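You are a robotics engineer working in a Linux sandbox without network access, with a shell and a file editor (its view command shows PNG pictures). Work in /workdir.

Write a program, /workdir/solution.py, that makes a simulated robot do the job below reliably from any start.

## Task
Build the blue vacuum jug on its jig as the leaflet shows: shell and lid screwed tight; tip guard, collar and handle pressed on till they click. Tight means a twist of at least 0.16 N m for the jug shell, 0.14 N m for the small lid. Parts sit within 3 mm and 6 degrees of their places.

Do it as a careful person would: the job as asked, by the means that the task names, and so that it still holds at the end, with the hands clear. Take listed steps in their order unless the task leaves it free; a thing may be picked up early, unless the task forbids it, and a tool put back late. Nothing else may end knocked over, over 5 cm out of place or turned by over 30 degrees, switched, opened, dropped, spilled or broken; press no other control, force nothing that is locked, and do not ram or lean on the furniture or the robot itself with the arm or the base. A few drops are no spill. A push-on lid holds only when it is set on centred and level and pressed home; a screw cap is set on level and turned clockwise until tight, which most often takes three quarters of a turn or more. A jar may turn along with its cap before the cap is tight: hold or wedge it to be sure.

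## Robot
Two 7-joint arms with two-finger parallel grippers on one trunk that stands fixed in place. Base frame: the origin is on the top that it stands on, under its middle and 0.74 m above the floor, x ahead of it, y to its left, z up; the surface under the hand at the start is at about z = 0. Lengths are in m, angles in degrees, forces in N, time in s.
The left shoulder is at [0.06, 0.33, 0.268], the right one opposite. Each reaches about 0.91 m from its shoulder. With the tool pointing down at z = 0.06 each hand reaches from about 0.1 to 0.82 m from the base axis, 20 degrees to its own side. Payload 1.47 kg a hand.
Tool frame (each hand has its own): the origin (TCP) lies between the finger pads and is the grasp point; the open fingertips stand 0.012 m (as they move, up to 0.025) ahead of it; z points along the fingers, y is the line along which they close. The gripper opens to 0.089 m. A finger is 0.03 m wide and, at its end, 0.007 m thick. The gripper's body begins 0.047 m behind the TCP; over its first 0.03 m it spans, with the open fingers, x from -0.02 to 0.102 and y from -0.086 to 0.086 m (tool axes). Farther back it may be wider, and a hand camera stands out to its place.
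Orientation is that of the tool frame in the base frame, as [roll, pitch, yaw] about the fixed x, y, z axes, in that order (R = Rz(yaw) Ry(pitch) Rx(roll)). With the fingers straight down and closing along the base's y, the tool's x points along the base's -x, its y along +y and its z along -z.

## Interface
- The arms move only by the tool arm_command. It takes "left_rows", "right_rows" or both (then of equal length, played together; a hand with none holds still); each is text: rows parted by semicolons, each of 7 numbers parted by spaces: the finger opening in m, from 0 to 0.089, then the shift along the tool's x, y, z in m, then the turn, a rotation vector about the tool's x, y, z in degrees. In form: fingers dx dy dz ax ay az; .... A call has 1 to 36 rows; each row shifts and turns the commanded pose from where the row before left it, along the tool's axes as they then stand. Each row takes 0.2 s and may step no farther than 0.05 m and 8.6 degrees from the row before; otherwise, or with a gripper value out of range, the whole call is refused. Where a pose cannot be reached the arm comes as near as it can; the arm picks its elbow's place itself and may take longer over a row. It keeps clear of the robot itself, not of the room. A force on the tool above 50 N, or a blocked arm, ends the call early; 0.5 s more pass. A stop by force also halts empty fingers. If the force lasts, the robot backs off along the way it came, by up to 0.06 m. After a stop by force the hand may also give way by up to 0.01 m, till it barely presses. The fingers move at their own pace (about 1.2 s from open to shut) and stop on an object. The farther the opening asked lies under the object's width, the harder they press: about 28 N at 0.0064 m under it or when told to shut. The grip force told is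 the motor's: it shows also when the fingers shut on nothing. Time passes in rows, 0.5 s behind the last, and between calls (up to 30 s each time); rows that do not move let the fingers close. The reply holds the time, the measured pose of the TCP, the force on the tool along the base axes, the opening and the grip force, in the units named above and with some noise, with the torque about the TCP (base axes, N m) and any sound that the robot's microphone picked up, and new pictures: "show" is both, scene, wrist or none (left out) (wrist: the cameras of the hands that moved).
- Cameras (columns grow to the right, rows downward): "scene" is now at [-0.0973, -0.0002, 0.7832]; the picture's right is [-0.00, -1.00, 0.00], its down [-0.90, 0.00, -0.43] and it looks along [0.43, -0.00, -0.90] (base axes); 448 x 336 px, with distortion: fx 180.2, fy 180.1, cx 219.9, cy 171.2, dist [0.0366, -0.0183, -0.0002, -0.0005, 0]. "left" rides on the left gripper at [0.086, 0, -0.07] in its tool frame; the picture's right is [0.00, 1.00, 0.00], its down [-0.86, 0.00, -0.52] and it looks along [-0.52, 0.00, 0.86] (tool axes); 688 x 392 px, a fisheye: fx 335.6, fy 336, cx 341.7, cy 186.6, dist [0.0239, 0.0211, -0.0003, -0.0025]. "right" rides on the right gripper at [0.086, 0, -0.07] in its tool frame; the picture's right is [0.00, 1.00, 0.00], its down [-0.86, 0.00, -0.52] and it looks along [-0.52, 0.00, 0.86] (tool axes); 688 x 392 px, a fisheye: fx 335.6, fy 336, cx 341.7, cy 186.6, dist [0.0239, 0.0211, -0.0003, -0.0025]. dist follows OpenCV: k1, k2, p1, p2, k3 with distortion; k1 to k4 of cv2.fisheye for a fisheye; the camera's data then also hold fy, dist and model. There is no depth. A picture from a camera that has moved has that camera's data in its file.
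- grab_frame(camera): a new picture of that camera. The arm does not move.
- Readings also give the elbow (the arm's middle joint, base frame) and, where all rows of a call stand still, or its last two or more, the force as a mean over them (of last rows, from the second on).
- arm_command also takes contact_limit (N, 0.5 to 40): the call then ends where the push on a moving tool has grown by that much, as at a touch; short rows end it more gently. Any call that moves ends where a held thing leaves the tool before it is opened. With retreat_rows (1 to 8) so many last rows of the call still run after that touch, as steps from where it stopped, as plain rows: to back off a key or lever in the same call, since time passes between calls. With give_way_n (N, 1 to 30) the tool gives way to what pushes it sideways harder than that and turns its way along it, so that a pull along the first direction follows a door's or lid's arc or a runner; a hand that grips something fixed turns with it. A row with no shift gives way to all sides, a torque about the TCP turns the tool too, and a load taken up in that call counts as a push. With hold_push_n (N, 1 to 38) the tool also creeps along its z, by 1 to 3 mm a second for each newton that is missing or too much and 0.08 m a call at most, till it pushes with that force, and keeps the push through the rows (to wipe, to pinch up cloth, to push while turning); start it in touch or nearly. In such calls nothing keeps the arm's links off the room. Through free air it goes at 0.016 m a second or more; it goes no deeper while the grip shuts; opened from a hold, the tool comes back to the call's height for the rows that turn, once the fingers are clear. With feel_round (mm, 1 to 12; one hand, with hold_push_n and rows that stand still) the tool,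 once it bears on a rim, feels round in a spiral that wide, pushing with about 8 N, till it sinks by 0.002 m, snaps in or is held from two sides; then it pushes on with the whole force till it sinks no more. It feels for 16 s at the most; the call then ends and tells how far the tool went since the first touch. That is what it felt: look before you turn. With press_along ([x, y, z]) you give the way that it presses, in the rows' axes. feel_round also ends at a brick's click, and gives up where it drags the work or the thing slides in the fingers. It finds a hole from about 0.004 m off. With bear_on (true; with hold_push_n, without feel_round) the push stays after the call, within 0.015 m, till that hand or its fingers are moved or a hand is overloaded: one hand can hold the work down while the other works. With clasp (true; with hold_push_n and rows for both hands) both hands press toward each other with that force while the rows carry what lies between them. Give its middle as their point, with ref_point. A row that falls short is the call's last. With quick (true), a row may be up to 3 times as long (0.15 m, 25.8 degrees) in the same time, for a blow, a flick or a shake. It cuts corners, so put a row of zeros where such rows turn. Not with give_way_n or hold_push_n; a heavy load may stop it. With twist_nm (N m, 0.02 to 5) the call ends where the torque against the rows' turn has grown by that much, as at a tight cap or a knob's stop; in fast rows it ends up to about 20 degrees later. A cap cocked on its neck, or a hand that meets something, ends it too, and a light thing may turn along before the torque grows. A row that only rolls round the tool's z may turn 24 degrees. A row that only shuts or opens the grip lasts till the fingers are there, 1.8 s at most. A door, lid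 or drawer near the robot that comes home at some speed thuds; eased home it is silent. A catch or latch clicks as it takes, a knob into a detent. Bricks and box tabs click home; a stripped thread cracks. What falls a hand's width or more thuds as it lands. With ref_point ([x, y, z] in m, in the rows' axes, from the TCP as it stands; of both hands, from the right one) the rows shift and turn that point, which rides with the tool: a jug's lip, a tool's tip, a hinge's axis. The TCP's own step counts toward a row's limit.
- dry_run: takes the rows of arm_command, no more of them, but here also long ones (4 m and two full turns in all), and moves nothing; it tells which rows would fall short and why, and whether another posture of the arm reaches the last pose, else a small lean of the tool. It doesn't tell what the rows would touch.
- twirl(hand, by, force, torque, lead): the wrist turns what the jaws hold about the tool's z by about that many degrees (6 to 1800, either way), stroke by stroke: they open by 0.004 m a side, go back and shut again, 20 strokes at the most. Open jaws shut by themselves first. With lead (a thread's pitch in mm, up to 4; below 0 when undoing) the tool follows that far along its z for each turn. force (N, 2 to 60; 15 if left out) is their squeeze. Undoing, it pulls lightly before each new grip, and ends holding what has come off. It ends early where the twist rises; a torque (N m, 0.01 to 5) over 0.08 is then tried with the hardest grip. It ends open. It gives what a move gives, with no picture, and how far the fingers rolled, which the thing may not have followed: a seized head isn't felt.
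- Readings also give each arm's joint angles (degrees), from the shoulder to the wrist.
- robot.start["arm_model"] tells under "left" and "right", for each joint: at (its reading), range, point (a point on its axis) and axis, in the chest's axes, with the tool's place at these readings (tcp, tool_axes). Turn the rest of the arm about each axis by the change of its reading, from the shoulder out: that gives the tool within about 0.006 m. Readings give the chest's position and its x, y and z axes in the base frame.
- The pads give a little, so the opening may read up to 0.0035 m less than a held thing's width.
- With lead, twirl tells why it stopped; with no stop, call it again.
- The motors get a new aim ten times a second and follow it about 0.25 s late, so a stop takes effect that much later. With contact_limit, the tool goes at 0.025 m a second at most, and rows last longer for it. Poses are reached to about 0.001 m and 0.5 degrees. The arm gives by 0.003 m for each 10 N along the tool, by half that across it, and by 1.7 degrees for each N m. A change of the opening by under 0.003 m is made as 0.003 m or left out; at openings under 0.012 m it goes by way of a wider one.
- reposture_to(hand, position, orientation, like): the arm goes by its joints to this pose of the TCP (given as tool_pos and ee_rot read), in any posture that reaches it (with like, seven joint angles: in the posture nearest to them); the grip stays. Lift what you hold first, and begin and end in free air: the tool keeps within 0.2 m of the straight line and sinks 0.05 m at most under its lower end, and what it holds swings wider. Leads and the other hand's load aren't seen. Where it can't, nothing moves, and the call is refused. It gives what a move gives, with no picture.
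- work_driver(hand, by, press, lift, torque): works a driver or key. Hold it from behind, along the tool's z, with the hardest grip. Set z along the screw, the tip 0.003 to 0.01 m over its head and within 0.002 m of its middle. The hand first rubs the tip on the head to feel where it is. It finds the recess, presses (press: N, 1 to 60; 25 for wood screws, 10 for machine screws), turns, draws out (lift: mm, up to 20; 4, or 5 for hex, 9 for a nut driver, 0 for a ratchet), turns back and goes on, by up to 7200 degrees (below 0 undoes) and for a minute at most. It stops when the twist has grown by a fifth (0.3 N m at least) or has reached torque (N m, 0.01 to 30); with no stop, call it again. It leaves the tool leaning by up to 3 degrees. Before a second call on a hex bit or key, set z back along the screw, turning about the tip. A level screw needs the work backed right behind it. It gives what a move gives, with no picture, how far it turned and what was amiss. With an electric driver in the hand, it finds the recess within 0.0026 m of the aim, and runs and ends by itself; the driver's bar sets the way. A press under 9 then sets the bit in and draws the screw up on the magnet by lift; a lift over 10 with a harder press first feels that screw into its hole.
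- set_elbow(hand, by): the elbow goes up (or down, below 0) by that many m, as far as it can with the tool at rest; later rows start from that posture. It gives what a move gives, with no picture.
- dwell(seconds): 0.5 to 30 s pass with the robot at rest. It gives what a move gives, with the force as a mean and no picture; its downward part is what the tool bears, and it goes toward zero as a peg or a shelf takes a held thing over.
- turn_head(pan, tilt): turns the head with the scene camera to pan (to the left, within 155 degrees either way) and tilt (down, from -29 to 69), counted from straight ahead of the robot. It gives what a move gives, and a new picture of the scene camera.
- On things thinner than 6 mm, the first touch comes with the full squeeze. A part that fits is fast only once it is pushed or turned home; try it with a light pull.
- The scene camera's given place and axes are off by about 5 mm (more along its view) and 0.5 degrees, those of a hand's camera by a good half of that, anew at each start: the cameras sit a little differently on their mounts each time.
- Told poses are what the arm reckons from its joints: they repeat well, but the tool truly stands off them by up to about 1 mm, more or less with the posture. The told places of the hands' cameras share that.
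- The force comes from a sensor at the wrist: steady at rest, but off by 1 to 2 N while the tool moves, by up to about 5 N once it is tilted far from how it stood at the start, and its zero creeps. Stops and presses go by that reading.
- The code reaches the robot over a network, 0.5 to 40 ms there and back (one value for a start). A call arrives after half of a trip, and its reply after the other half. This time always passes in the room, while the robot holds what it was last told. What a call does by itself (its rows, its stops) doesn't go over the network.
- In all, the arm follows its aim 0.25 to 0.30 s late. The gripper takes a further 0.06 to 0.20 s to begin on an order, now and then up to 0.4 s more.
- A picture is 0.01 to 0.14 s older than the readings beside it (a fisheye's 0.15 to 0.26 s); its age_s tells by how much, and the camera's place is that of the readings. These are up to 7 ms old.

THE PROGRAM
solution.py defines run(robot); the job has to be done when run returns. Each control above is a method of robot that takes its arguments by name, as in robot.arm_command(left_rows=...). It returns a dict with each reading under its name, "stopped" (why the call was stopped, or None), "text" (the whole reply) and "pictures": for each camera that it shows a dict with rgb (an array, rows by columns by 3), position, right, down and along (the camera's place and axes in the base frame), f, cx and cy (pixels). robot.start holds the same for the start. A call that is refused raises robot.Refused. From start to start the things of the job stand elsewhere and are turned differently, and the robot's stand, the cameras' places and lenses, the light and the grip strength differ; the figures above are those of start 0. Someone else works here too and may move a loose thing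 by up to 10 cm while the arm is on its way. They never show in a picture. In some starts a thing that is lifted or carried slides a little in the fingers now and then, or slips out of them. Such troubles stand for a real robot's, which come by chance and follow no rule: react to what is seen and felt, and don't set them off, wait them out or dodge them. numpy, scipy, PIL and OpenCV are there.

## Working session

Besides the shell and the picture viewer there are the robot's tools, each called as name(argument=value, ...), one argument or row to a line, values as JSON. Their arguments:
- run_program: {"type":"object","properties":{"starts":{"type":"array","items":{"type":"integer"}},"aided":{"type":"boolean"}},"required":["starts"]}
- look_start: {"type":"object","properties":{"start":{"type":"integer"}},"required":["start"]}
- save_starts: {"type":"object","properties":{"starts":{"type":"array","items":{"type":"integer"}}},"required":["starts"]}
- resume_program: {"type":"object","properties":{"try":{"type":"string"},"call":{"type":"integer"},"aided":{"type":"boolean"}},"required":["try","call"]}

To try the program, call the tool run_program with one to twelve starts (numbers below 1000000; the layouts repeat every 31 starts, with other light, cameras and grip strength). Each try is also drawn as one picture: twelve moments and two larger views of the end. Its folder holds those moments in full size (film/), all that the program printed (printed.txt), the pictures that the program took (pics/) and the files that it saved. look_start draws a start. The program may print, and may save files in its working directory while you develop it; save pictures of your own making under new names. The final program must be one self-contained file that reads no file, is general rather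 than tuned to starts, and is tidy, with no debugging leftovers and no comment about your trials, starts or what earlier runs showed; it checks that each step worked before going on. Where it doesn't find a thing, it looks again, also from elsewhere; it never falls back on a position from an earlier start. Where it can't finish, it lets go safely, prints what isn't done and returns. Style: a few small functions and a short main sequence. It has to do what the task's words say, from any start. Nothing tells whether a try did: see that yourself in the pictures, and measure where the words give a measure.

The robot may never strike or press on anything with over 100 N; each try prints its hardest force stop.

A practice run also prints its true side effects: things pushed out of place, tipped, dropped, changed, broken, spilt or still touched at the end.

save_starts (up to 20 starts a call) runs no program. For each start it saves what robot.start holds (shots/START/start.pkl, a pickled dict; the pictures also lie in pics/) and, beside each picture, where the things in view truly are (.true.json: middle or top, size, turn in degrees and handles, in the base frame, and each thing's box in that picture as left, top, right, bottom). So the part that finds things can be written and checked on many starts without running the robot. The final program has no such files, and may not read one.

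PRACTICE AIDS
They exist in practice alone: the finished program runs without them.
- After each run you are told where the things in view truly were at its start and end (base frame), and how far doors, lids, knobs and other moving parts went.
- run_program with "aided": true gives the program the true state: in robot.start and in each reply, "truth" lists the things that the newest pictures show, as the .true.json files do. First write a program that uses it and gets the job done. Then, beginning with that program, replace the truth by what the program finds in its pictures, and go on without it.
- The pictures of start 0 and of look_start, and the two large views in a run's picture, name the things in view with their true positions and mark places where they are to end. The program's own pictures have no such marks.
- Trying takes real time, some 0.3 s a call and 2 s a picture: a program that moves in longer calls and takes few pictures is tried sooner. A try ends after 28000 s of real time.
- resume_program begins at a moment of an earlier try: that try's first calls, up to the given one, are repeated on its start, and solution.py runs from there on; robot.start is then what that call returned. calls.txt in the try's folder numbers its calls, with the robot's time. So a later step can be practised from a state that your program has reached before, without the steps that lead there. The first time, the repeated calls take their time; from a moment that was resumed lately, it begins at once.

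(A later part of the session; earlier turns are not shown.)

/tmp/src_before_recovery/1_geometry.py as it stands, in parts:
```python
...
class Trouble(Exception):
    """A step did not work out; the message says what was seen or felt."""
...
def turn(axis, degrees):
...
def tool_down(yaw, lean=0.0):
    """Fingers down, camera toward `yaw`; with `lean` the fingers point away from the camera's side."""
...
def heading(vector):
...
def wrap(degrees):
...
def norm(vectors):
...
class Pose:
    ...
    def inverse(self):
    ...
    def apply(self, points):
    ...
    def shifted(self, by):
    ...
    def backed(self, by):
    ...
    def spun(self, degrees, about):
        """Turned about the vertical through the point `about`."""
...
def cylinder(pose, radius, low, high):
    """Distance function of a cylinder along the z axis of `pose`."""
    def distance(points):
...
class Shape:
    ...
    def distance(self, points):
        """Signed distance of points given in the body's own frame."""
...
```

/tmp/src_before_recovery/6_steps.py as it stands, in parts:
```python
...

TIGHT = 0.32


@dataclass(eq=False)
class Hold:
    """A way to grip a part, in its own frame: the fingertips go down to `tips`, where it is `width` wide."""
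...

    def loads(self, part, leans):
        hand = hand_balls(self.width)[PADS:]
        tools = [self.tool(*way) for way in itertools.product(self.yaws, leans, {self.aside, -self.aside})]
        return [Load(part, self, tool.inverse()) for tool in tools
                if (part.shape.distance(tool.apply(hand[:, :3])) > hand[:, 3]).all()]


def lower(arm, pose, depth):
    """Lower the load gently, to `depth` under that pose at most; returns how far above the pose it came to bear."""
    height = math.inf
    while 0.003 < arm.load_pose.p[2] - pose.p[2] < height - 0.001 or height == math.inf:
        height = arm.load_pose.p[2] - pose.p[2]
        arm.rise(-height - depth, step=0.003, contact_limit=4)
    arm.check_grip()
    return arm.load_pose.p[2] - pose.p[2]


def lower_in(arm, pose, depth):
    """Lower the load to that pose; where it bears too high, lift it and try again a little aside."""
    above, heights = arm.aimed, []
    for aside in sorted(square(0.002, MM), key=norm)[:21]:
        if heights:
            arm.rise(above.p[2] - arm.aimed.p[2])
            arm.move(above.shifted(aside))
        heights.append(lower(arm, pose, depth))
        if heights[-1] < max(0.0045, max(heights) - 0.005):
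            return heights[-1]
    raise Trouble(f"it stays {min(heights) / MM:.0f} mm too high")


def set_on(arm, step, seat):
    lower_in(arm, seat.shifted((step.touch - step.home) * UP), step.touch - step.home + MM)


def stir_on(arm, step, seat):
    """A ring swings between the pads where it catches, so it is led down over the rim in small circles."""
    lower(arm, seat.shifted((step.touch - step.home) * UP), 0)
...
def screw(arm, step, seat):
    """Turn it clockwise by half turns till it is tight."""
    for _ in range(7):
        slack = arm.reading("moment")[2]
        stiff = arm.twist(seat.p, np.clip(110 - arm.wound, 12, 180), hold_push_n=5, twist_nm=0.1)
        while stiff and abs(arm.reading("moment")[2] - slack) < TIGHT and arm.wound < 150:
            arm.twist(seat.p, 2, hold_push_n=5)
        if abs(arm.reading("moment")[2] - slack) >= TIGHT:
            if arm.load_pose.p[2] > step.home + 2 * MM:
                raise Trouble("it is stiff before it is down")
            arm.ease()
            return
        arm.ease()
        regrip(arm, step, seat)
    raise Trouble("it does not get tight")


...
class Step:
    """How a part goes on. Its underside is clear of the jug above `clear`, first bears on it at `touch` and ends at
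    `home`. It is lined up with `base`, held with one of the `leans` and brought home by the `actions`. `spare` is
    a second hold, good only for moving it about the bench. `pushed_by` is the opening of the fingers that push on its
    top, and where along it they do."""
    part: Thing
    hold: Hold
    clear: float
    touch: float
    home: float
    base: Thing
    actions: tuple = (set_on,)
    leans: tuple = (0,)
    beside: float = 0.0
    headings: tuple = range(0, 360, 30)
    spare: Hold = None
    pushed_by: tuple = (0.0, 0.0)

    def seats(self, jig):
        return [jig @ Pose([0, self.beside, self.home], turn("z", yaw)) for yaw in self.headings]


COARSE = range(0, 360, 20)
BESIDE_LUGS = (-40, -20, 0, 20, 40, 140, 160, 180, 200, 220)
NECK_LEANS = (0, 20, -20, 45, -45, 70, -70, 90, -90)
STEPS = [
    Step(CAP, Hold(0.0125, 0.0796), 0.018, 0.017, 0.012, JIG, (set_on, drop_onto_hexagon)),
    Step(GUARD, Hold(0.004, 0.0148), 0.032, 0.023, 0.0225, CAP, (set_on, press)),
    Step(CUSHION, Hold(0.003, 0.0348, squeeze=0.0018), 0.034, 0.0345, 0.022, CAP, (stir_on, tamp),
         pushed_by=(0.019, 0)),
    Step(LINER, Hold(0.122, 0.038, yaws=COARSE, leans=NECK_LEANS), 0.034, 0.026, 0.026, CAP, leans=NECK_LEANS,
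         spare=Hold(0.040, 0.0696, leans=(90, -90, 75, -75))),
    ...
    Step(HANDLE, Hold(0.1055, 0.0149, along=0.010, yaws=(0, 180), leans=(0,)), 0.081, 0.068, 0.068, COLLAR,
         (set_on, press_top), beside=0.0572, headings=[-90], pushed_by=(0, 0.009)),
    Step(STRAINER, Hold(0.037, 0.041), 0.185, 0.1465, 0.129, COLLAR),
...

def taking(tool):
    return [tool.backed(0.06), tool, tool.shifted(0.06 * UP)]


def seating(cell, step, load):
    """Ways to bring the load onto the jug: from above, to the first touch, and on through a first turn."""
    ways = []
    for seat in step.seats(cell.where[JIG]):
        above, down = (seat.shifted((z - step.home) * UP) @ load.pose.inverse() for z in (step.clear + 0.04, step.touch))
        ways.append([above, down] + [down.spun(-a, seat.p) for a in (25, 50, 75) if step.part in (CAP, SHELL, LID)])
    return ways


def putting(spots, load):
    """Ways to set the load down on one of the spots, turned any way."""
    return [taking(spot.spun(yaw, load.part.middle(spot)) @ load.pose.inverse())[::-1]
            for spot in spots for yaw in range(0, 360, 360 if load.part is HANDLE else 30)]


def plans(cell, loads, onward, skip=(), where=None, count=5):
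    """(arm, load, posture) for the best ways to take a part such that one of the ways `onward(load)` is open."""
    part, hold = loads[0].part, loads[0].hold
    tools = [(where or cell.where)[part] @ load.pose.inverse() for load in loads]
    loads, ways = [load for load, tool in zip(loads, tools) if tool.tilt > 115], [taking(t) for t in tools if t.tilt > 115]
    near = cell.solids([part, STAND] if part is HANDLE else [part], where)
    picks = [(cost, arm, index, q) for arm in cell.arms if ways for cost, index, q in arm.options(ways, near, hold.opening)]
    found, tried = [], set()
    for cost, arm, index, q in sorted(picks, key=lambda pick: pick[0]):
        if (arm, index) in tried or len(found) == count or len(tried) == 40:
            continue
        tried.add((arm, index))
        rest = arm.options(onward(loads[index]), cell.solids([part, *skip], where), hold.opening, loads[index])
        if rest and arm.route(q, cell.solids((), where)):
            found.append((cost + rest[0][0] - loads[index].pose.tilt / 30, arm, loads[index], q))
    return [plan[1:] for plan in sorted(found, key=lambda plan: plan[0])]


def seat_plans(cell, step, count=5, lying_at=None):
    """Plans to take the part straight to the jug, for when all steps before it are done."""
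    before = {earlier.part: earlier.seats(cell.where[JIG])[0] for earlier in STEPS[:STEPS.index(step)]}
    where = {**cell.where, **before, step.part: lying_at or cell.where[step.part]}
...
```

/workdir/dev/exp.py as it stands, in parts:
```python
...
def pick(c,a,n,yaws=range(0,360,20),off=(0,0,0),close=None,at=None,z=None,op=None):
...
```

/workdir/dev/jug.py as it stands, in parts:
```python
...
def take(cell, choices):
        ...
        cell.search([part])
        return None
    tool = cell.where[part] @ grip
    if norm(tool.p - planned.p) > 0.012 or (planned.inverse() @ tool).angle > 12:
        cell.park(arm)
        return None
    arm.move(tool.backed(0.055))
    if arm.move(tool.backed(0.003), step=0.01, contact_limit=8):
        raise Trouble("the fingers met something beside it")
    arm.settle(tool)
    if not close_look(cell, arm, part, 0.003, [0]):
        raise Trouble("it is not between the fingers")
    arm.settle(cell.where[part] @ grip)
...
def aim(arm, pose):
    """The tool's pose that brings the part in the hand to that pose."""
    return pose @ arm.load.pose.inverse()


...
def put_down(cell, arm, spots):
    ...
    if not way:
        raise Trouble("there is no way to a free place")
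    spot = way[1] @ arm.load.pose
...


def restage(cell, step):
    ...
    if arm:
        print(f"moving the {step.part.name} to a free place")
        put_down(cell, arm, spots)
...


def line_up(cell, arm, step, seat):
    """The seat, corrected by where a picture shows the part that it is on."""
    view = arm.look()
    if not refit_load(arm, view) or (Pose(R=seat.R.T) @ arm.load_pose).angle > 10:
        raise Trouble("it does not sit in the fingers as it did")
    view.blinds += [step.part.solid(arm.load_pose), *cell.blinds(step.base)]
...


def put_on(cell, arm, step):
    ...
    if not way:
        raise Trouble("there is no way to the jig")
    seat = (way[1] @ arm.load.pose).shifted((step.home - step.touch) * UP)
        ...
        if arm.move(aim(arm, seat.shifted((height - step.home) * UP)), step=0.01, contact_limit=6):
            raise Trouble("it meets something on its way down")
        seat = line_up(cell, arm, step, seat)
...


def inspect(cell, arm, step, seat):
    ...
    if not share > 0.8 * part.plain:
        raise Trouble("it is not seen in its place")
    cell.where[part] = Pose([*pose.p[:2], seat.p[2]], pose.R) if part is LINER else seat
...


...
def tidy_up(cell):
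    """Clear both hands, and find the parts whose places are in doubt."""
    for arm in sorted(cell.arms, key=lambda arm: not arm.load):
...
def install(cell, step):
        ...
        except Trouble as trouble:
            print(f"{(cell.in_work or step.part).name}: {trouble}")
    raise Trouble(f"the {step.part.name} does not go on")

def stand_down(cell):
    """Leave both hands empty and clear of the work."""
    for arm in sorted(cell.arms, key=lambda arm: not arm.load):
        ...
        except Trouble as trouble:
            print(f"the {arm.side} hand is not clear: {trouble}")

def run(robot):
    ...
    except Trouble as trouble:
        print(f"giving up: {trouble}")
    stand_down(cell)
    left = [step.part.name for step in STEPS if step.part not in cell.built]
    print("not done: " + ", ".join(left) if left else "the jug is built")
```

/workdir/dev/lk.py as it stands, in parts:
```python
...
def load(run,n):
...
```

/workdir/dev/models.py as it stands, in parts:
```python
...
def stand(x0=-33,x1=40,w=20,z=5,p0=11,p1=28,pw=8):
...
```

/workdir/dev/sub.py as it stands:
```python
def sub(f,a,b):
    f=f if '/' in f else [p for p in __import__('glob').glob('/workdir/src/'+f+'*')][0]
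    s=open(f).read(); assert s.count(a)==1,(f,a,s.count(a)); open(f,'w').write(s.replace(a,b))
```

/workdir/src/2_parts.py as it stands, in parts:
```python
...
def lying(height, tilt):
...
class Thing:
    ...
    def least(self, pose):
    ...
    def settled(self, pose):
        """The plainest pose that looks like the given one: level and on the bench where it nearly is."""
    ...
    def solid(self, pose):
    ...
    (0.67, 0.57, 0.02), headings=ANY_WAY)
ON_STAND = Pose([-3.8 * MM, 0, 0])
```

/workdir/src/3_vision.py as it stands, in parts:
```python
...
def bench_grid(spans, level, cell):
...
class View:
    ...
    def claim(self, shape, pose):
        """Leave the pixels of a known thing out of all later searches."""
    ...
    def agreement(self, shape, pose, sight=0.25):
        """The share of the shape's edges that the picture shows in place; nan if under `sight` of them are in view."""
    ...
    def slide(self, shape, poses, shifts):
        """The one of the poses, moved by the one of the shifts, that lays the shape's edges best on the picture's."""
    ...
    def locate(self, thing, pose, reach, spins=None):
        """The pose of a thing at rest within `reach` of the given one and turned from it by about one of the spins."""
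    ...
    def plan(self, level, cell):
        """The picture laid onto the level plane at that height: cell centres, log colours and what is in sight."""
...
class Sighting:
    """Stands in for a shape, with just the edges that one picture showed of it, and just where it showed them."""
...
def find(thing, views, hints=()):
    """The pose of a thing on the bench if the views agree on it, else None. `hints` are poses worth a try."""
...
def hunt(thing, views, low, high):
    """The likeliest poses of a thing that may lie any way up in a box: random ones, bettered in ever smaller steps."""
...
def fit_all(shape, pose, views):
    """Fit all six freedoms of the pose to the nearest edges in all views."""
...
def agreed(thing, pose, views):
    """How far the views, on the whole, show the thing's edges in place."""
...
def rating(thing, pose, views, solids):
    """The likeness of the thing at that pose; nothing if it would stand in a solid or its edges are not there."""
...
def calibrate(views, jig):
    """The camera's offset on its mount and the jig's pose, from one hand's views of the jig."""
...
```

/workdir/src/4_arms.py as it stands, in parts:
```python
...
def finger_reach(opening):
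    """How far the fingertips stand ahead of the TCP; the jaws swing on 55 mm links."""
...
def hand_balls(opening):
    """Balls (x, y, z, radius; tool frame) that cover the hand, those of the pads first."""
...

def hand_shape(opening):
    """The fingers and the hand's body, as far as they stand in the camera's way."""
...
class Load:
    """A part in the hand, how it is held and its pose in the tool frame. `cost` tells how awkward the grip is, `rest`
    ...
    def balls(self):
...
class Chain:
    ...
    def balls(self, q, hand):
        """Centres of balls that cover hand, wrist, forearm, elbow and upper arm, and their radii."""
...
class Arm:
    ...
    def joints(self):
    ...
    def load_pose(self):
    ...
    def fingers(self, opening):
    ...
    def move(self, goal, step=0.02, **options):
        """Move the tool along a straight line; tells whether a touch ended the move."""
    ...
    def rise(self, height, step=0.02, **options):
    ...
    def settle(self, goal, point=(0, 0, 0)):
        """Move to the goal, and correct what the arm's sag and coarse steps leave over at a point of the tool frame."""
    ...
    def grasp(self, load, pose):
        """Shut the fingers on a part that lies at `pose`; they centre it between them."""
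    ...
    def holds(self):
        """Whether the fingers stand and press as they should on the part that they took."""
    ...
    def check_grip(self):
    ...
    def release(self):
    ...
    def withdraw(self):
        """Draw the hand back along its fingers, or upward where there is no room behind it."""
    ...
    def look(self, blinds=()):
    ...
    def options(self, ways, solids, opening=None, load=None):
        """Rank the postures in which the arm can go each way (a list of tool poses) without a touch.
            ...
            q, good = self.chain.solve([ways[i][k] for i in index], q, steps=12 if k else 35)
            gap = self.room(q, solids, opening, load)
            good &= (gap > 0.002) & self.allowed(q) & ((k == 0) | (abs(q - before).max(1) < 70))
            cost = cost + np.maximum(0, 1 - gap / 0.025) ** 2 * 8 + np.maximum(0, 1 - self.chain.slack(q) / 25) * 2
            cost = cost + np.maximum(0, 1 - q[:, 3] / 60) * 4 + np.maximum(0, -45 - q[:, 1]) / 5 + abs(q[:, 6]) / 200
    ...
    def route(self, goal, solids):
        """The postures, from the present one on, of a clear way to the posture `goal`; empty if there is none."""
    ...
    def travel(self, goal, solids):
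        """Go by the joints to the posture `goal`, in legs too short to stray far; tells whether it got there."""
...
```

```bash
cat > /workdir/src/5_cell.py <<'E'


# ---------------------------------------------------------------- the work cell

SEARCH_ORDER = [JIG, LEAFLET, SHELL, GASKET, RING, STRAINER, LID, COLLAR, CAP, CUSHION, GUARD, STAND, LINER, CUP]
OVERVIEWS = [(0.30, 0.10), (0.30, -0.10), (0.30, 0.38), (0.30, -0.34), (0.47, 0.36), (0.17, 0.12), (0.47, -0.34),
             (0.36, 0.50), (0.17, -0.14), (0.42, 0.0), (0.55, 0.44), (0.55, -0.44), (0.20, 0.48), (0.20, -0.48)]
TILES, TILE = list(itertools.product((0.12, 0.36, 0.58), (-0.46, -0.15, 0.15, 0.46))), np.array([0.16, 0.16, 0.015])
HEAD_POLE = cylinder(Pose([-0.01, 0, 0]), 0.06, 0, 0.9)
HALF_BENCH = 0.63


class Cell:
    """The robot with its latest readings, and where the things on its bench are known to be. `in_work` is the part
    whose place would be in doubt after a trouble, and `engaged` the one whose thread has taken."""

    def __init__(self, robot):
        self.robot, self.readings = robot, dict(robot.start)
        self.arms = [Arm(self, "left"), Arm(self, "right")]
        self.where, self.last = {}, {}
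        self.missing = set(SEARCH_ORDER)
        self.built, self.in_work, self.engaged = [], None, None
        self.heard = ""
        centres, radii = self.arms[0].chain.balls(self.arms[0].joints[None], hand_balls(OPEN))
        self.wall = max(HALF_BENCH - 0.1, (centres[..., 1] + radii).max() + 0.01)

    def call(self, name, **arguments):
        reply = getattr(self.robot, name)(**arguments)
        self.readings.update(reply)
        self.heard += "".join(line for line in reply["text"].splitlines() if line.startswith("heard"))
        return reply

    def enter(self, thing, pose):
        """Note where a thing is. The handle and its stand tell each other's places."""
        self.where[thing] = pose
        self.missing.discard(thing)
        if thing is STAND:
            self.where[HANDLE] = pose @ ON_STAND
        elif thing is HANDLE and abs(pose.p[2]) < 0.003 and pose.tilt < 3:
            self.where[STAND] = pose @ ON_STAND.inverse()

    def lose(self, thing):
        """The thing is no longer known to be where it was."""
        if thing in self.where:
            self.last[thing] = self.where.pop(thing)
        self.missing.add(thing)

    def other(self, arm):
        return self.arms[arm is self.arms[0]]

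    def solids(self, skip=(), where=None):
        """What an arm has to keep clear of. While things are missing, that is all the space they could fill."""
        solids = [thing.solid(pose) for thing, pose in (where or self.where).items() if thing not in skip]
        wall = self.where[JIG].p[1] + HALF_BENCH if JIG in self.where else self.wall
        solids += [HEAD_POLE, lambda points: wall - points[..., 1]]
        if self.missing:
            span = max(thing.span for thing in self.missing) + 0.01
            solids += [cylinder(self.where[part], 0.05, 0, part.shape.height + span) for part in self.built]
            solids.append(lambda points: points[..., 2] - span)
        return solids

    def blinds(self, but):
        return [thing.solid(pose) for thing, pose in self.where.items() if thing is not but]

    def park(self, arm):
        rests = [Pose([x, y * arm.outward, 0.36], tool_down(0)) for x, y in ((0.33, 0.36), (0.38, 0.30))]
        if not any(norm(arm.pose.p - rest.p) < 0.01 or arm.go([[rest]]) for rest in rests):
            raise Trouble(f"the {arm.side} arm finds no way to its rest")

    def overview(self, spot, views):
        """Add a picture from above that spot to the views, if a hand gets there."""
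        arm = self.arms[bool(spot[1] < 0)]
        self.park(self.other(arm))
        for lean in (-31, -15, -45):
            tools = [tool_down(yaw, lean) for yaw in (0, 180)]
            if arm.go([[Pose([*spot, 0] - R @ CAMERA.apply(0.45 * UP), R)] for R in tools]):
                views.append(arm.look())
                for thing in self.where:
                    self.mark(thing, views[-1:])
                return

    def search(self, things, least):
        """Look from above one spot after another, `least` of them at least, till the things are found."""
        views = []
        for spot in OVERVIEWS:
            self.overview(spot, views)
            if len(views) >= least and self.identify(things, views):
                break
        for arm in self.arms:
            self.park(arm)
        if not self.missing.isdisjoint([JIG, LEAFLET]):
            raise Trouble("the jig or the leaflet is not found")

    def mark(self, thing, views):
        for view in views:
            if thing is LEAFLET:
                view.blinds.append(thing.solid(self.where[thing]))
            elif thing is not CUP:
                view.claim(thing.shape, self.where[thing])

    def hints(self, thing):
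        """Places worth a look for a thing that others may hide: the cup under the liner, the leaflet behind the jig."""
        if thing is CUP and LINER in self.where:
            return [Pose(self.where[LINER].p * [1, 1, 0])]
        if thing is LEAFLET and JIG in self.where:
            return [Pose(self.where[JIG].p + [0.19, aside, 0]) for aside in (-0.08, 0, 0.08)]
        return []

    def identify(self, things, views):
        """Enter those of the missing things that the views show; tells whether that was all of them."""
        for thing in [thing for thing in things if thing in self.missing]:
            hints = self.hints(thing)
            pose = find(thing, views, hints)
            if pose and min(norm((thing.middle(pose) - view.pose.p)[:2]) for view in views) > 0.2:
                self.overview(thing.middle(pose)[:2], views)
                pose = find(thing, views, hints)
            if pose:
                self.enter(thing, pose)
                self.mark(thing, views)
        return self.missing.isdisjoint(things)

    def masked_look(self, arm):
        """A picture in which the robot and the known things on the bench are left out."""
        view = arm.look(self.blinds(None))
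        view.claim(hand_shape(arm.width), arm.pose)
        for each in self.arms:
            view.claim(COLUMN, Pose(each.shoulder * [1, 1, 0]))
        for thing, pose in self.where.items():
            if thing not in (JIG, *self.built):
                (view.claim if thing.shape.height > 0.05 else view.discount)(thing.shape, pose)
        return view

    def look_around(self, point, distance):
        """Pictures of a place from up to four sides."""
        views, arms = [], sorted(self.arms, key=lambda arm: norm(arm.shoulder - point))
        for yaw in heading(point - arms[0].shoulder) + np.array([-135, -45, 45, 135]):
            tools = [tool_down(yaw + aside, lean) for lean in (0, -15) for aside in (0, -20, 20)]
            for arm, away in itertools.product(arms, distance + np.array([0, 0.05, 0.1, 0.18])):
                self.park(self.other(arm))
                if arm.go([[Pose(point - R @ CAMERA.apply([0, -0.1 * away, away]), R)] for R in tools]):
                    if arm.opening < OPEN:
                        arm.fingers(OPEN)
                    views.append(self.masked_look(arm))
                    break
        return views

    def scan(self, thing, middle, half, hints):
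        """The rating and the pose of what looks most like the thing, with its lowest point in a box."""
        views = self.look_around(middle + thing.span / 4 * UP, 0.2 + half[0] / 3)
        if len(views) < 2:
            return 0, None
        poses = [view.locate(thing, hint, 0.003) for hint in hints for view in views]
        poses += hunt(thing, views, np.maximum(middle - half, [-1, -1, 0]), middle + half)
        poses = [fit_all(thing.shape, pose, views) for pose in poses]
        solids = [*self.blinds(None), lambda points: points[..., 2]]
        return max(((rating(thing, pose, views, solids), pose) for pose in poses), key=lambda rated: rated[0])

    def recover(self, thing, places=()):
        """Hunt for a thing that may lie any way up: in the places given as (middle, half size, poses worth a try),
        then near where it last was, then all over the bench. What looks like it gets a closer look."""
        jig = self.where[JIG]
        last = thing.middle(self.last.get(thing, jig))[:2]
        spots = [last, *sorted(np.array(TILES) + [0, jig.p[1]], key=lambda spot: norm(spot - last))]
        best, found = 0.6 * thing.likely, None
        for middle, half, hints in [*places, *((np.append(spot, TILE[2]), TILE, []) for spot in spots)]:
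            score, pose = self.scan(thing, middle, half, hints)
            if score > 0.6 * thing.likely:
                lowest = thing.middle(pose) - thing.shape.depth(pose.R) * UP
                score, pose = self.scan(thing, lowest, np.array([0.015, 0.015, 0.006]), [pose])
            if score > best:
                best, found = score, pose
            if best > thing.likely:
                break
        for arm in self.arms:
            self.park(arm)
        if not found:
            raise Trouble("it is not found")
        self.enter(thing, thing.settled(found))

    def study_jig(self, arm, stations):
        """Pictures of the jig from the stations, each given as a heading and a height of the tool."""
        self.park(self.other(arm))
        jig, views = self.where[JIG], []
        for yaw, height in stations:
            yaw += heading(jig.p - arm.shoulder)
            for up in (0, 0.03, 0.08):
                if arm.go([[Pose(jig.p + (height + up) * UP, tool_down(yaw + d))] for d in (0, -20, 20)]):
                    views.append(arm.look(self.blinds(JIG)))
                    break
        return views

    def get_ready(self):
        """Find all things, and find out how each hand's camera sits on its mount."""
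        for arm in self.arms:
            arm.rise(0.38 - arm.pose.p[2])
        self.search([JIG, LEAFLET], least=2)
        views = {arm: self.study_jig(arm, [(-45, 0.2), (135, 0.2)]) for arm in self.arms}
        for arm in self.arms:
            arm.mount, self.where[JIG] = calibrate(views[arm], self.where[JIG])
        self.lose(LEAFLET)
        self.search(SEARCH_ORDER, least=4)
        for thing in [thing for thing in SEARCH_ORDER if thing in self.missing]:
            self.recover(thing)
        for arm in self.arms:
            views[arm] += self.study_jig(arm, [(90, 0.075), (-90, 0.075)])
            arm.mount, self.where[JIG] = calibrate(views[arm], self.where[JIG])
E
cd /workdir/dev && cat > /tmp/e2.py <<'E'
from sub import sub
sub('6','''    def loads(self, part, leans):
        hand = hand_balls(self.width)[PADS:]
        tools = [self.tool(*way) for way in itertools.product(self.yaws, leans, {self.aside, -self.aside})]
        return [Load(part, self, tool.inverse()) for tool in tools
                if (part.shape.distance(tool.apply(hand[:, :3])) > hand[:, 3]).all()]
''','''    def loads(self, part, leans):
        hand = hand_balls(self.width)[PADS:]
        tools = [self.tool(*way) for way in itertools.product(self.yaws, leans, {self.aside, -self.aside})]
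        return [Load(part, self, tool.inverse(), (180 - tool.tilt) / 30) for tool in tools
                if gap(hand, tool, [part.shape.distance]) > 0]

    def headroom(self, tool):
        """How far the hand stays above the bench while its fingers shut."""
        tips = tool.p[2] + tool.R[2] @ [0, 0, finger_reach(self.width)]
        corner = tips - abs(tool.R[2, :2]) @ [0.015, self.opening / 2 + 0.007]
        return min(corner, gap(hand_balls(self.opening)[PADS:], tool, [lambda points: points[:, 2]]) - 0.003)

    def landing(self, part, tool):
        """The most upright pose in which the part can be let go on the bench, with the tool at that pose on it."""
        axis = np.cross(UP, tool.R[:, 2])
        for tilt in range(0, 180, 5):
            R = Rotation.from_rotvec(tilt * axis / (norm(axis) + 1e-9), degrees=True).as_matrix()
            rest = Pose(max(0, part.shape.depth(R) - R[2] @ part.shape.middle) * UP, R)
            if (rest @ tool).tilt > 120 and self.headroom(rest @ tool) > -0.003:
                return rest.shifted(max(0, -self.headroom(rest @ tool)) * UP)
        return rest

    def pinches(self, part, pose, solids):
        """Grips from all sides for a part that has tumbled to that pose, if need be with a corner of the pads."""
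        hand, shut = hand_balls(self.opening), hand_balls(self.width) - [0, 0, 0, 2.5 * MM]
        for yaw, lean in itertools.product(self.yaws, range(-175, 180, 10)):
            R = tool_down(yaw, lean)
            point = [self.along, 0, min(self.tips + 0.004, part.shape.height - MM)] + self.aside * R[:, 1]
            for edge, depth in PAD_SPOTS if (pose.R @ R)[2, 2] < -0.45 and abs((pose.R @ R)[2, 1]) < 0.4 else ():
                tool = Pose(point + R @ [edge, 0, depth - finger_reach(self.width)], R)
                if (self.headroom(pose @ tool) > 0 and gap(hand, pose @ tool, solids) > 0.002
                        and gap(shut, tool, [part.shape.distance]) > 0):
                    rest = self.landing(part, tool)
                    awkward = (360 - (pose @ tool).tilt - (rest @ tool).tilt) / 30 + abs(edge) / 0.005
                    yield Load(part, self, tool.inverse(), rest.tilt / 4 + awkward, rest)
''')
sub('6','TIGHT = 0.32\n','''TIGHT = 0.32
PAD_SPOTS = [(0, 0.008), (0, 0.005), (0.008, 0.006), (-0.008, 0.006), (0.011, 0.004), (-0.011, 0.004)]
''')
sub('4','''def hand_shape(opening):''','''def gap(balls, pose, solids):
    """The least gap between the solids and balls that ride with the pose."""
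    return min((solid(pose.apply(balls[:, :3])) - balls[:, 3]).min() for solid in solids)


def hand_shape(opening):''')
sub('4','''            gap = self.room(q, solids, opening, load)
            good &= (gap > 0.002)''','''            room = self.room(q, solids, opening, load)
            good &= (room > 0.002)''')
sub('4','np.maximum(0, 1 - gap / 0.025)','np.maximum(0, 1 - room / 0.025)')
sub('6','''    """Turn it clockwise by half turns till it is tight."""
''','''    """Turn it clockwise by half turns till it is tight."""
    arm.cell.engaged = step.part
''')
sub('6','''    `home`. It is lined up with `base`, held with one of the `leans` and brought home by the `actions`. `spare` is
    a second hold, good only for moving it about the bench. `pushed_by` is the opening of the fingers that push on its
    top, and where along it they do."""''','''    `home`. It is lined up with `base`, held with one of the `leans` and brought home by the `actions`. `spare` is
    a second hold, good only for moving it about the bench. `pushed_by` is the opening of the fingers that push on its
    top, and where along it they do."""''')
sub('6','''        return [jig @ Pose([0, self.beside, self.home], turn("z", yaw)) for yaw in self.headings]
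''','''        return [jig @ Pose([0, self.beside, self.home], turn("z", yaw)) for yaw in self.headings]

    @property
    def fastens(self):
        return self.actions[-1] in (press, press_top, screw)

    def sits(self, pose, seat, play):
        """Whether the pose is the seat's, with that much play to the sides."""
        off = self.part.middle(pose) - self.part.middle(seat)
        turned = self.part in (COLLAR, HANDLE) and abs(wrap(pose.yaw - seat.yaw)) > 6
        return norm(off[:2]) < play and abs(off[2]) < 0.003 and pose.tilt < 6 and not turned
''')
sub('6','''         (set_on, press_top), beside=0.0572, headings=[-90], pushed_by=(0, 0.009)),''','''         (set_on, press_top), beside=0.0572, headings=[-90], pushed_by=(0, 0.009),
         spare=Hold(0.078, 0.008, squeeze=0.008, along=-0.023, yaws=(90, 270))),''')
s=open('/workdir/src/6_steps.py').read()
s=s[:s.index('def taking(tool):')]+'''def taking(tool):
    return [tool.backed(0.06), tool, tool.shifted(0.06 * UP)]


def seating(cell, step, load):
    """Ways to bring the load onto the jug: from above, to the first touch, and on through a first turn."""
    ways, turns = [], (25, 50, 75) if step.part in (CAP, SHELL, LID) else ()
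    for seat in step.seats(cell.where[JIG]):
        down = seat.shifted((step.touch - step.home) * UP) @ load.pose.inverse()
        ways.append([down.shifted((step.clear + 0.04 - step.touch) * UP), down, *(down.spun(-a, seat.p) for a in turns)])
    return ways


def putting(spots, load):
    """Ways to set the load down on one of the spots, turned any way."""
    return [taking(spot.spun(yaw, load.part.middle(spot)) @ load.rest @ load.pose.inverse())[::-1]
            for spot in spots for yaw in range(0, 360, 360 if load.part is HANDLE else 30)]


def plans(cell, loads, onward, skip=(), where=None, count=5):
    """(arm, load, posture) for the best ways to take a part such that one of the ways `onward(load)` is open."""
    grips = [(load, (where or cell.where)[load.part] @ load.pose.inverse()) for load in loads]
    grips = [(load, taking(tool)) for load, tool in grips if tool.tilt > 115 and load.hold.headroom(tool) > -MM]
    if not grips:
        return []
    (loads, ways), part, opening = zip(*grips), loads[0].part, loads[0].hold.opening
    near = cell.solids([part, STAND] if part is HANDLE and loads[0].hold.along > 0 else [part], where)
    picks = [(cost + loads[i].cost, arm, i, q) for arm in cell.arms for cost, i, q in arm.options(ways, near, opening)]
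    found, tried = [], set()
    for cost, arm, i, q in sorted(picks, key=lambda pick: pick[0]):
        if (arm, i) in tried or len(found) == count or len(tried) == 40:
            continue
        tried.add((arm, i))
        rest = arm.options(onward(loads[i]), cell.solids([part, *skip], where), opening, loads[i])
        if rest and arm.route(q, cell.solids((), where)):
            found.append((cost + rest[0][0], arm, loads[i], q))
    return [plan[1:] for plan in sorted(found, key=lambda plan: plan[0])]


def seat_plans(cell, step, count=5, lying_at=None):
    """Plans to take the part straight to the jug, for when all steps before it are done."""
    before = {earlier.part: earlier.seats(cell.where[JIG])[0] for earlier in STEPS[:STEPS.index(step)]}
    where = {**cell.where, **before, step.part: lying_at or cell.where[step.part]}
    return plans(cell, step.hold.loads(step.part, step.leans), lambda load: seating(cell, step, load), [JIG, *before],
                 where, count)


def free_places(cell, part):
    """Places on the bench, first those where the hand has the most room."""
    jig = cell.where[JIG]
    places = bench_grid([(0.16, 0.5), (max(-0.5, jig.p[1] - 0.5), 0.55)], 0, 0.02).reshape(-1, 3)
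    solids = cell.solids([part]) + [cylinder(jig, 0.09, 0, 0.2)]
    solids += [cylinder(Pose(arm.shoulder), 0.11, -0.3, 0) for arm in cell.arms]
    room = np.min([solid(places) for solid in solids], 0)
    scores = np.minimum(room, 0.14) - 0.08 * norm(places - jig.p)
    scores[room < part.shape.radius + 0.02] = -1
    while scores.max() > -1:
        place = places[scores.argmax()]
        scores[norm(places - place) < 0.10] = -1
        yield place


def goals(cell, step, upright):
    """Poses in which to set a part down, upright or lying. The liner and the handle need their holders to stand."""
    part = step.part
    if upright and part in HOLDERS:
        return [cell.where[HOLDERS[part][0]] @ HOLDERS[part][1]]
    if not upright and not part.tumbled:
        return []
    rest = Pose() if upright else part.tumbled[0][0]
    spots = (Pose(place - part.middle(rest) * [1, 1, 0]) @ rest for place in free_places(cell, part))
    return list(itertools.islice((spot for spot in spots if not upright or seat_plans(cell, step, 1, spot)), 5))


def restagings(cell, step):
    """The grips by which a part may be moved and whether it is to end upright, the better ones first."""
    part, pose = step.part, cell.where[step.part]
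    yield step.hold.loads(part, step.hold.leans), True
    if not part.tumbled:
        loads = (step.spare or step.hold).pinches(part, pose, cell.solids([part]))
        yield [load for load in loads if load.rest.tilt < (1 if part is HANDLE else max(pose.tilt - 20, 30))], True
    elif pose.tilt > 45:
        yield step.hold.loads(part, step.hold.leans), False
        yield step.spare.loads(part, step.spare.leans), False


def restage_plans(cell, step):
    """Plans to move a part to a better place, as upright as can be done, and the poses to aim for."""
    for loads, upright in restagings(cell, step):
        spots = goals(cell, step, upright)
        found = spots and plans(cell, loads, lambda load: putting(spots, load), HOLDERS.get(step.part, [])[:1])
        if found:
            return found, spots
    raise Trouble("no arm can move it")
'''
open('/workdir/src/6_steps.py','w').write(s)
sub('2','''ON_STAND = Pose([-3.8 * MM, 0, 0])''','''ON_STAND = Pose([-3.8 * MM, 0, 0])
HOLDERS = {LINER: (CUP, Pose(4.5 * MM * UP)), HANDLE: (STAND, ON_STAND)}''')
E
PYTHONPATH=/workdir/dev python /tmp/e2.py && echo ok
```

```text
ok
```

```bash
cd /workdir/dev && cat > /tmp/e3.py <<'E'
from sub import sub
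sub('6','''    (loads, ways), part, opening = zip(*grips), loads[0].part, loads[0].hold.opening
    near = cell.solids([part, STAND] if part is HANDLE and loads[0].hold.along > 0 else [part], where)
''','''    loads, ways = zip(*grips)
    part, opening = loads[0].part, loads[0].hold.opening
    near = cell.solids([part, STAND] if loads[0].hold is STEP_OF[HANDLE].hold else [part], where)
''')
sub('6','HOLDERS.get(step.part, [])[:1])','holder(step.part, spots))')
sub('6','''def restagings(cell, step):''','''def holder(part, spots):
    """The thing that a part is set into at those spots, if any."""
    return HOLDERS[part][:1] if part in HOLDERS and spots[0].tilt < 45 else ()


def restagings(cell, step):''')
E
PYTHONPATH=/workdir/dev python /tmp/e3.py; cat > /workdir/src/7_work.py <<'E'


# ---------------------------------------------------------------- handling

def close_look(cell, arm, part, reach, spins=None):
    """Bring the part's pose up to date from a picture, if it is in sight."""
    view = arm.look(cell.blinds(part))
    if math.isnan(view.agreement(part.shape, cell.where[part])):
        return
    pose = view.locate(part, cell.where[part], reach, spins)
    if part is LINER and pose.tilt < 45:
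        pose = view.fit(part.shape, pose, np.array([MM, MM, 2 * MM, 1, 1, 0]))
    else:
        pose = Pose([*pose.p[:2], cell.where[part].p[2]], pose.R)
    if not view.agreement(part.shape, pose) > 0.8 * part.least(pose):
        raise Trouble("it is not where it was")
    cell.enter(part, pose)


def approach(cell, choices):
    """Go to a part by the first of the plans that works; returns the arm and the grip."""
    for arm, load, q in choices:
        arm.fingers(load.hold.opening)
        if arm.travel(q, cell.solids()):
            return arm, load
        cell.park(arm)
    raise Trouble("there is no way to it")


def take(cell, choices):
    """Go to a part, look at it from near by, grip it and lift it; returns the arm."""
    arm, load = approach(cell, choices)
    part, grip, cell.in_work = load.part, load.pose.inverse(), load.part
    planned = cell.where[part] @ grip
    close_look(cell, arm, part, 0.010, NEARLY if part is HANDLE else None)
    tool = cell.where[part] @ grip
    if norm(tool.p - planned.p) > 0.012 or (planned.inverse() @ tool).angle > 12:
        raise Trouble("it has moved")
    arm.move(tool.backed(0.055))
    if arm.move(tool.backed(0.003), step=0.01, contact_limit=8):
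        raise Trouble("the fingers met something beside it")
    arm.settle(tool)
    close_look(cell, arm, part, 0.003, [0])
    arm.settle(cell.where[part] @ grip)
    arm.grasp(load, cell.where[part])
    cell.last[part] = cell.where.pop(part)
    arm.load.sighting = Sighting(arm.look(cell.blinds(part)), part.shape, arm.load_pose)
    if part is not cell.engaged:
        lift(cell, arm)
    return arm


def lift(cell, arm):
    """Lift the load off what it is on: a hand's breadth off the bench, or clear of the jug."""
    step, place = STEP_OF[arm.load.part], arm.load_pose.p
    on_jug = norm((place - step.seats(cell.where[JIG])[0].p)[:2]) < 0.04
    arm.rise(0.016, step=0.004)
    arm.rise(max(0.044, (step.clear + 0.02 - place[2]) * on_jug), step=0.011)
    arm.check_grip()


def refit_load(arm, view):
    """See how far the part has slid, swung or rolled between the pads since it was taken; tells whether it is seen."""
    part, edges, tool = arm.load.part, arm.load.sighting, arm.pose
    pads, reach = tool.backed(0.006 - finger_reach(arm.width)), 60 if part.tumbled else 24
    swung = [pads @ Pose(R=turn("y", angle)) @ pads.inverse() @ arm.load_pose for angle in range(-reach, reach + 1)]
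    drops = np.array([drop * MM / 2 * down for drop in range(-4, 25) for down in (tool.R[:, 2], -UP)])
    play = np.array([0.3 * MM, 0.3 * MM, MM, 0.1, 0.1, 0.1])
    poses = [arm.load_pose, view.fit(edges, arm.load_pose, play, pads),
             view.fit(edges, view.slide(edges, swung, drops), play + [0, 0, 0, 0, 1, 0], pads)]
    shares = np.nan_to_num([view.agreement(edges, pose, 0.1) for pose in poses])
    pose = poses[np.argmax(shares > max(shares) - (0.04 if part.tumbled else 0.12))]
    if part in (COLLAR, LID):
        pose = view.slide(edges, [pose @ Pose(R=turn("z", angle / 2)) for angle in range(-24, 25)], np.zeros((1, 3)))
    if max(shares) > 0.35:
        arm.load.pose = tool.inverse() @ pose
    return max(shares) > 0.35


def aim(arm, pose):
    """The tool's pose that brings the part in the hand to that pose."""
    return pose @ arm.load.pose.inverse()


def let_go(arm):
    if arm.load:
        arm.release()
    arm.withdraw()


def carry(arm, choices):
    """Bring the load above a spot of the first of the choices that has one in reach; returns that spot."""
    for spots in filter(None, choices):
        way = arm.go(putting(spots, arm.load), holder(arm.load.part, spots))
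        if way:
            return way[1] @ arm.load.pose
    raise Trouble("there is no way to a free place")


def put_down(cell, arm, choices):
    """Set the load down on the bench. If it is not seen to stand as it should, its place stays in doubt."""
    part, toppled = arm.load.part, arm.load.rest.tilt > 1
    for _ in range(2):
        spot = carry(arm, choices)
        seen = refit_load(arm, arm.look())
        true = seen and (spot.inverse() @ arm.load_pose).angle < 8
        if true or not seen:
            break
    arm.settle(aim(arm, Pose(spot.p + 0.04 * UP, (spot if true else arm.load_pose).R)), arm.load.pose.p)
    arm.rise(-0.025, step=0.01, contact_limit=6)
    height = (lower_in if part is HANDLE and true else lower)(arm, spot, 0.003 if true else 0.02)
    let_go(arm)
    cell.where[part] = spot
    if true and height < 0.005 and not toppled:
        cell.in_work = None


def restage(cell, step):
    """Move a part to a better place on the bench."""
    choices, spots = restage_plans(cell, step)
    print(f"moving the {step.part.name} to a free place")
    put_down(cell, take(cell, choices), [spots])


def line_up(cell, arm, step, seat):
    """The seat, corrected by where a picture shows the part that it is on."""
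    view = arm.look()
    if not refit_load(arm, view) or (Pose(R=seat.R.T) @ arm.load_pose).angle > 13:
        raise Trouble("it does not sit in the fingers as it did")
    view.blinds += [step.part.solid(arm.load_pose), *cell.blinds(step.base)]
    known = cell.where[step.base]
    seen = view.fit(step.base.shape, view.locate(step.base, known, 0.003, [0]), np.array([MM, MM, 0, 0, 0, 0]))
    if not view.agreement(step.base.shape, seen, 0.15) > 0.8 * step.base.plain:
        seen = known
    top = step.base.shape.height * UP
    return Pose([*(seen.apply(top) + step.beside * cell.where[JIG].R[:, 1])[:2], seat.p[2]], seat.R)


def bring_over(cell, arm, step):
    """Bring the load close above its seat, lined up with it; returns the seat."""
    way = arm.go(seating(cell, step, arm.load), [JIG, *cell.built])
    if not way:
        raise Trouble("there is no way to the jig")
    seat = (way[1] @ arm.load.pose).shifted((step.home - step.touch) * UP)
    arm.check_grip()
    for height in [step.clear + 0.015] + [step.touch + 0.012] * (step.part is SHELL):
        if arm.move(aim(arm, seat.shifted((height - step.home) * UP)), step=0.01, contact_limit=6):
            raise Trouble("it meets something on its way down")
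        seat = line_up(cell, arm, step, seat)
        arm.settle(aim(arm, seat.shifted((height - step.home - 0.008) * UP)), arm.load.pose.p)
    return seat


def inspect(cell, arm, step, seat):
    """Whether a picture shows the part where it should sit."""
    part, view = step.part, arm.look(cell.blinds(step.part))
    spins = part.headings if part is LID else NEARLY if len(part.headings) > 1 else [0]
    pose = fit_all(part.shape, view.locate(part, seat, 0.003, spins), [view])
    return agreed(part, pose, [view]) > 0.8 * part.plain and step.sits(pose, seat, 0.003)


def put_on(cell, arm, step):
    """Bring the load home. A click or a tight thread shows that it is there; else a picture has to."""
    part = step.part
    seat = Pose([*arm.load_pose.p[:2], step.home]) if part is cell.engaged else bring_over(cell, arm, step)
    cell.heard = ""
    for action in step.actions:
        action(arm, step, seat)
    if step.fastens:
        cell.built.append(part)
    cell.where[part] = seat
    let_go(arm)
    if inspect(cell, arm, step, seat):
        cell.built += [part] * (not step.fastens)
    elif step.fastens:
        print(f"the {part.name} is fast, though the picture does not show it quite in its place")
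    else:
        raise Trouble("it is not seen in its place")


def clear_hand(cell, arm):
    """Get a hand empty and out of the way."""
    if arm.holds() and arm.load.part not in (cell.engaged, *cell.built):
        step = STEP_OF[arm.load.part]
        if arm.load_pose.p[2] < step.clear + 0.02:
            lift(cell, arm)
        put_down(cell, arm, [goals(cell, step, upright) for upright in (True, False)])
    elif arm.load:
        cell.last[arm.load.part] = arm.load_pose
    if arm.load or arm.room(arm.joints[None], cell.solids())[0] < 0.02:
        let_go(arm)
    if cell.in_work not in (None, *cell.built):
        cell.lose(cell.in_work)
    cell.in_work = None
    cell.park(arm)


def find_again(cell, step):
    """Hunt for a part, first on the jug if it was lost there. A loose part may have fallen into its place."""
    part, seat = step.part, step.seats(cell.where[JIG])[0]
    half = np.array([0.04, 0.04, (step.clear + 0.02 - step.home) / 2])
    middle = seat.p + (half[2] + part.shape.middle[2] - part.shape.depth(seat.R)) * UP
    near = cell.last[part].p[2] > 0.01 and norm((cell.last[part].p - seat.p)[:2]) < 0.08
    cell.recover(part, [(middle, half, [seat])] * bool(near))
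    if not step.fastens and step.sits(cell.where[part], seat, 0.006):
        cell.built.append(part)


def tidy_up(cell):
    """Clear both hands, and find the parts whose places are in doubt."""
    for arm in sorted(cell.arms, key=lambda arm: (not arm.load, arm.pose.p[2])):
        clear_hand(cell, arm)
    for step in STEPS:
        if step.part in cell.missing:
            find_again(cell, step)


def work_on(cell, step):
    """Put the part on, after moving it or any later part that would be out of reach at its turn."""
    for later in STEPS[STEPS.index(step) + 1:]:
        if not seat_plans(cell, later, 1):
            try:
                return restage(cell, later)
            except NoWay:
                pass
    choices = seat_plans(cell, step)
    if choices:
        put_on(cell, take(cell, choices), step)
    else:
        restage(cell, step)


def install(cell, step):
    """Work on a step till it is done. After a trouble the hands are cleared and the part is looked for again."""
    troubles = []
    for _ in range(20):
        try:
            tidy_up(cell)
            if step.part in cell.built:
                return
            work_on(cell, step)
        except Trouble as trouble:
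            troubles.append(f"{(cell.in_work or step.part).name}: {trouble}")
            print(troubles[-1])
            if troubles.count(troubles[-1]) == 4:
                break
    raise Trouble(f"the {step.part.name} does not go on")


def stand_down(cell):
    """Leave both hands empty and clear of the work."""
    for arm in sorted(cell.arms, key=lambda arm: not arm.load):
        try:
            clear_hand(cell, arm)
        except Trouble as trouble:
            print(f"the {arm.side} hand is not clear: {trouble}")


def run(robot):
    cell = Cell(robot)
    try:
        cell.get_ready()
        for step in STEPS:
            install(cell, step)
    except Trouble as trouble:
        print(f"giving up: {trouble}")
    stand_down(cell)
    left = [step.part.name for step in STEPS if step.part not in cell.built]
    print("not done: " + ", ".join(left) if left else "the jug is built")
E
```

```text
(no output)
```

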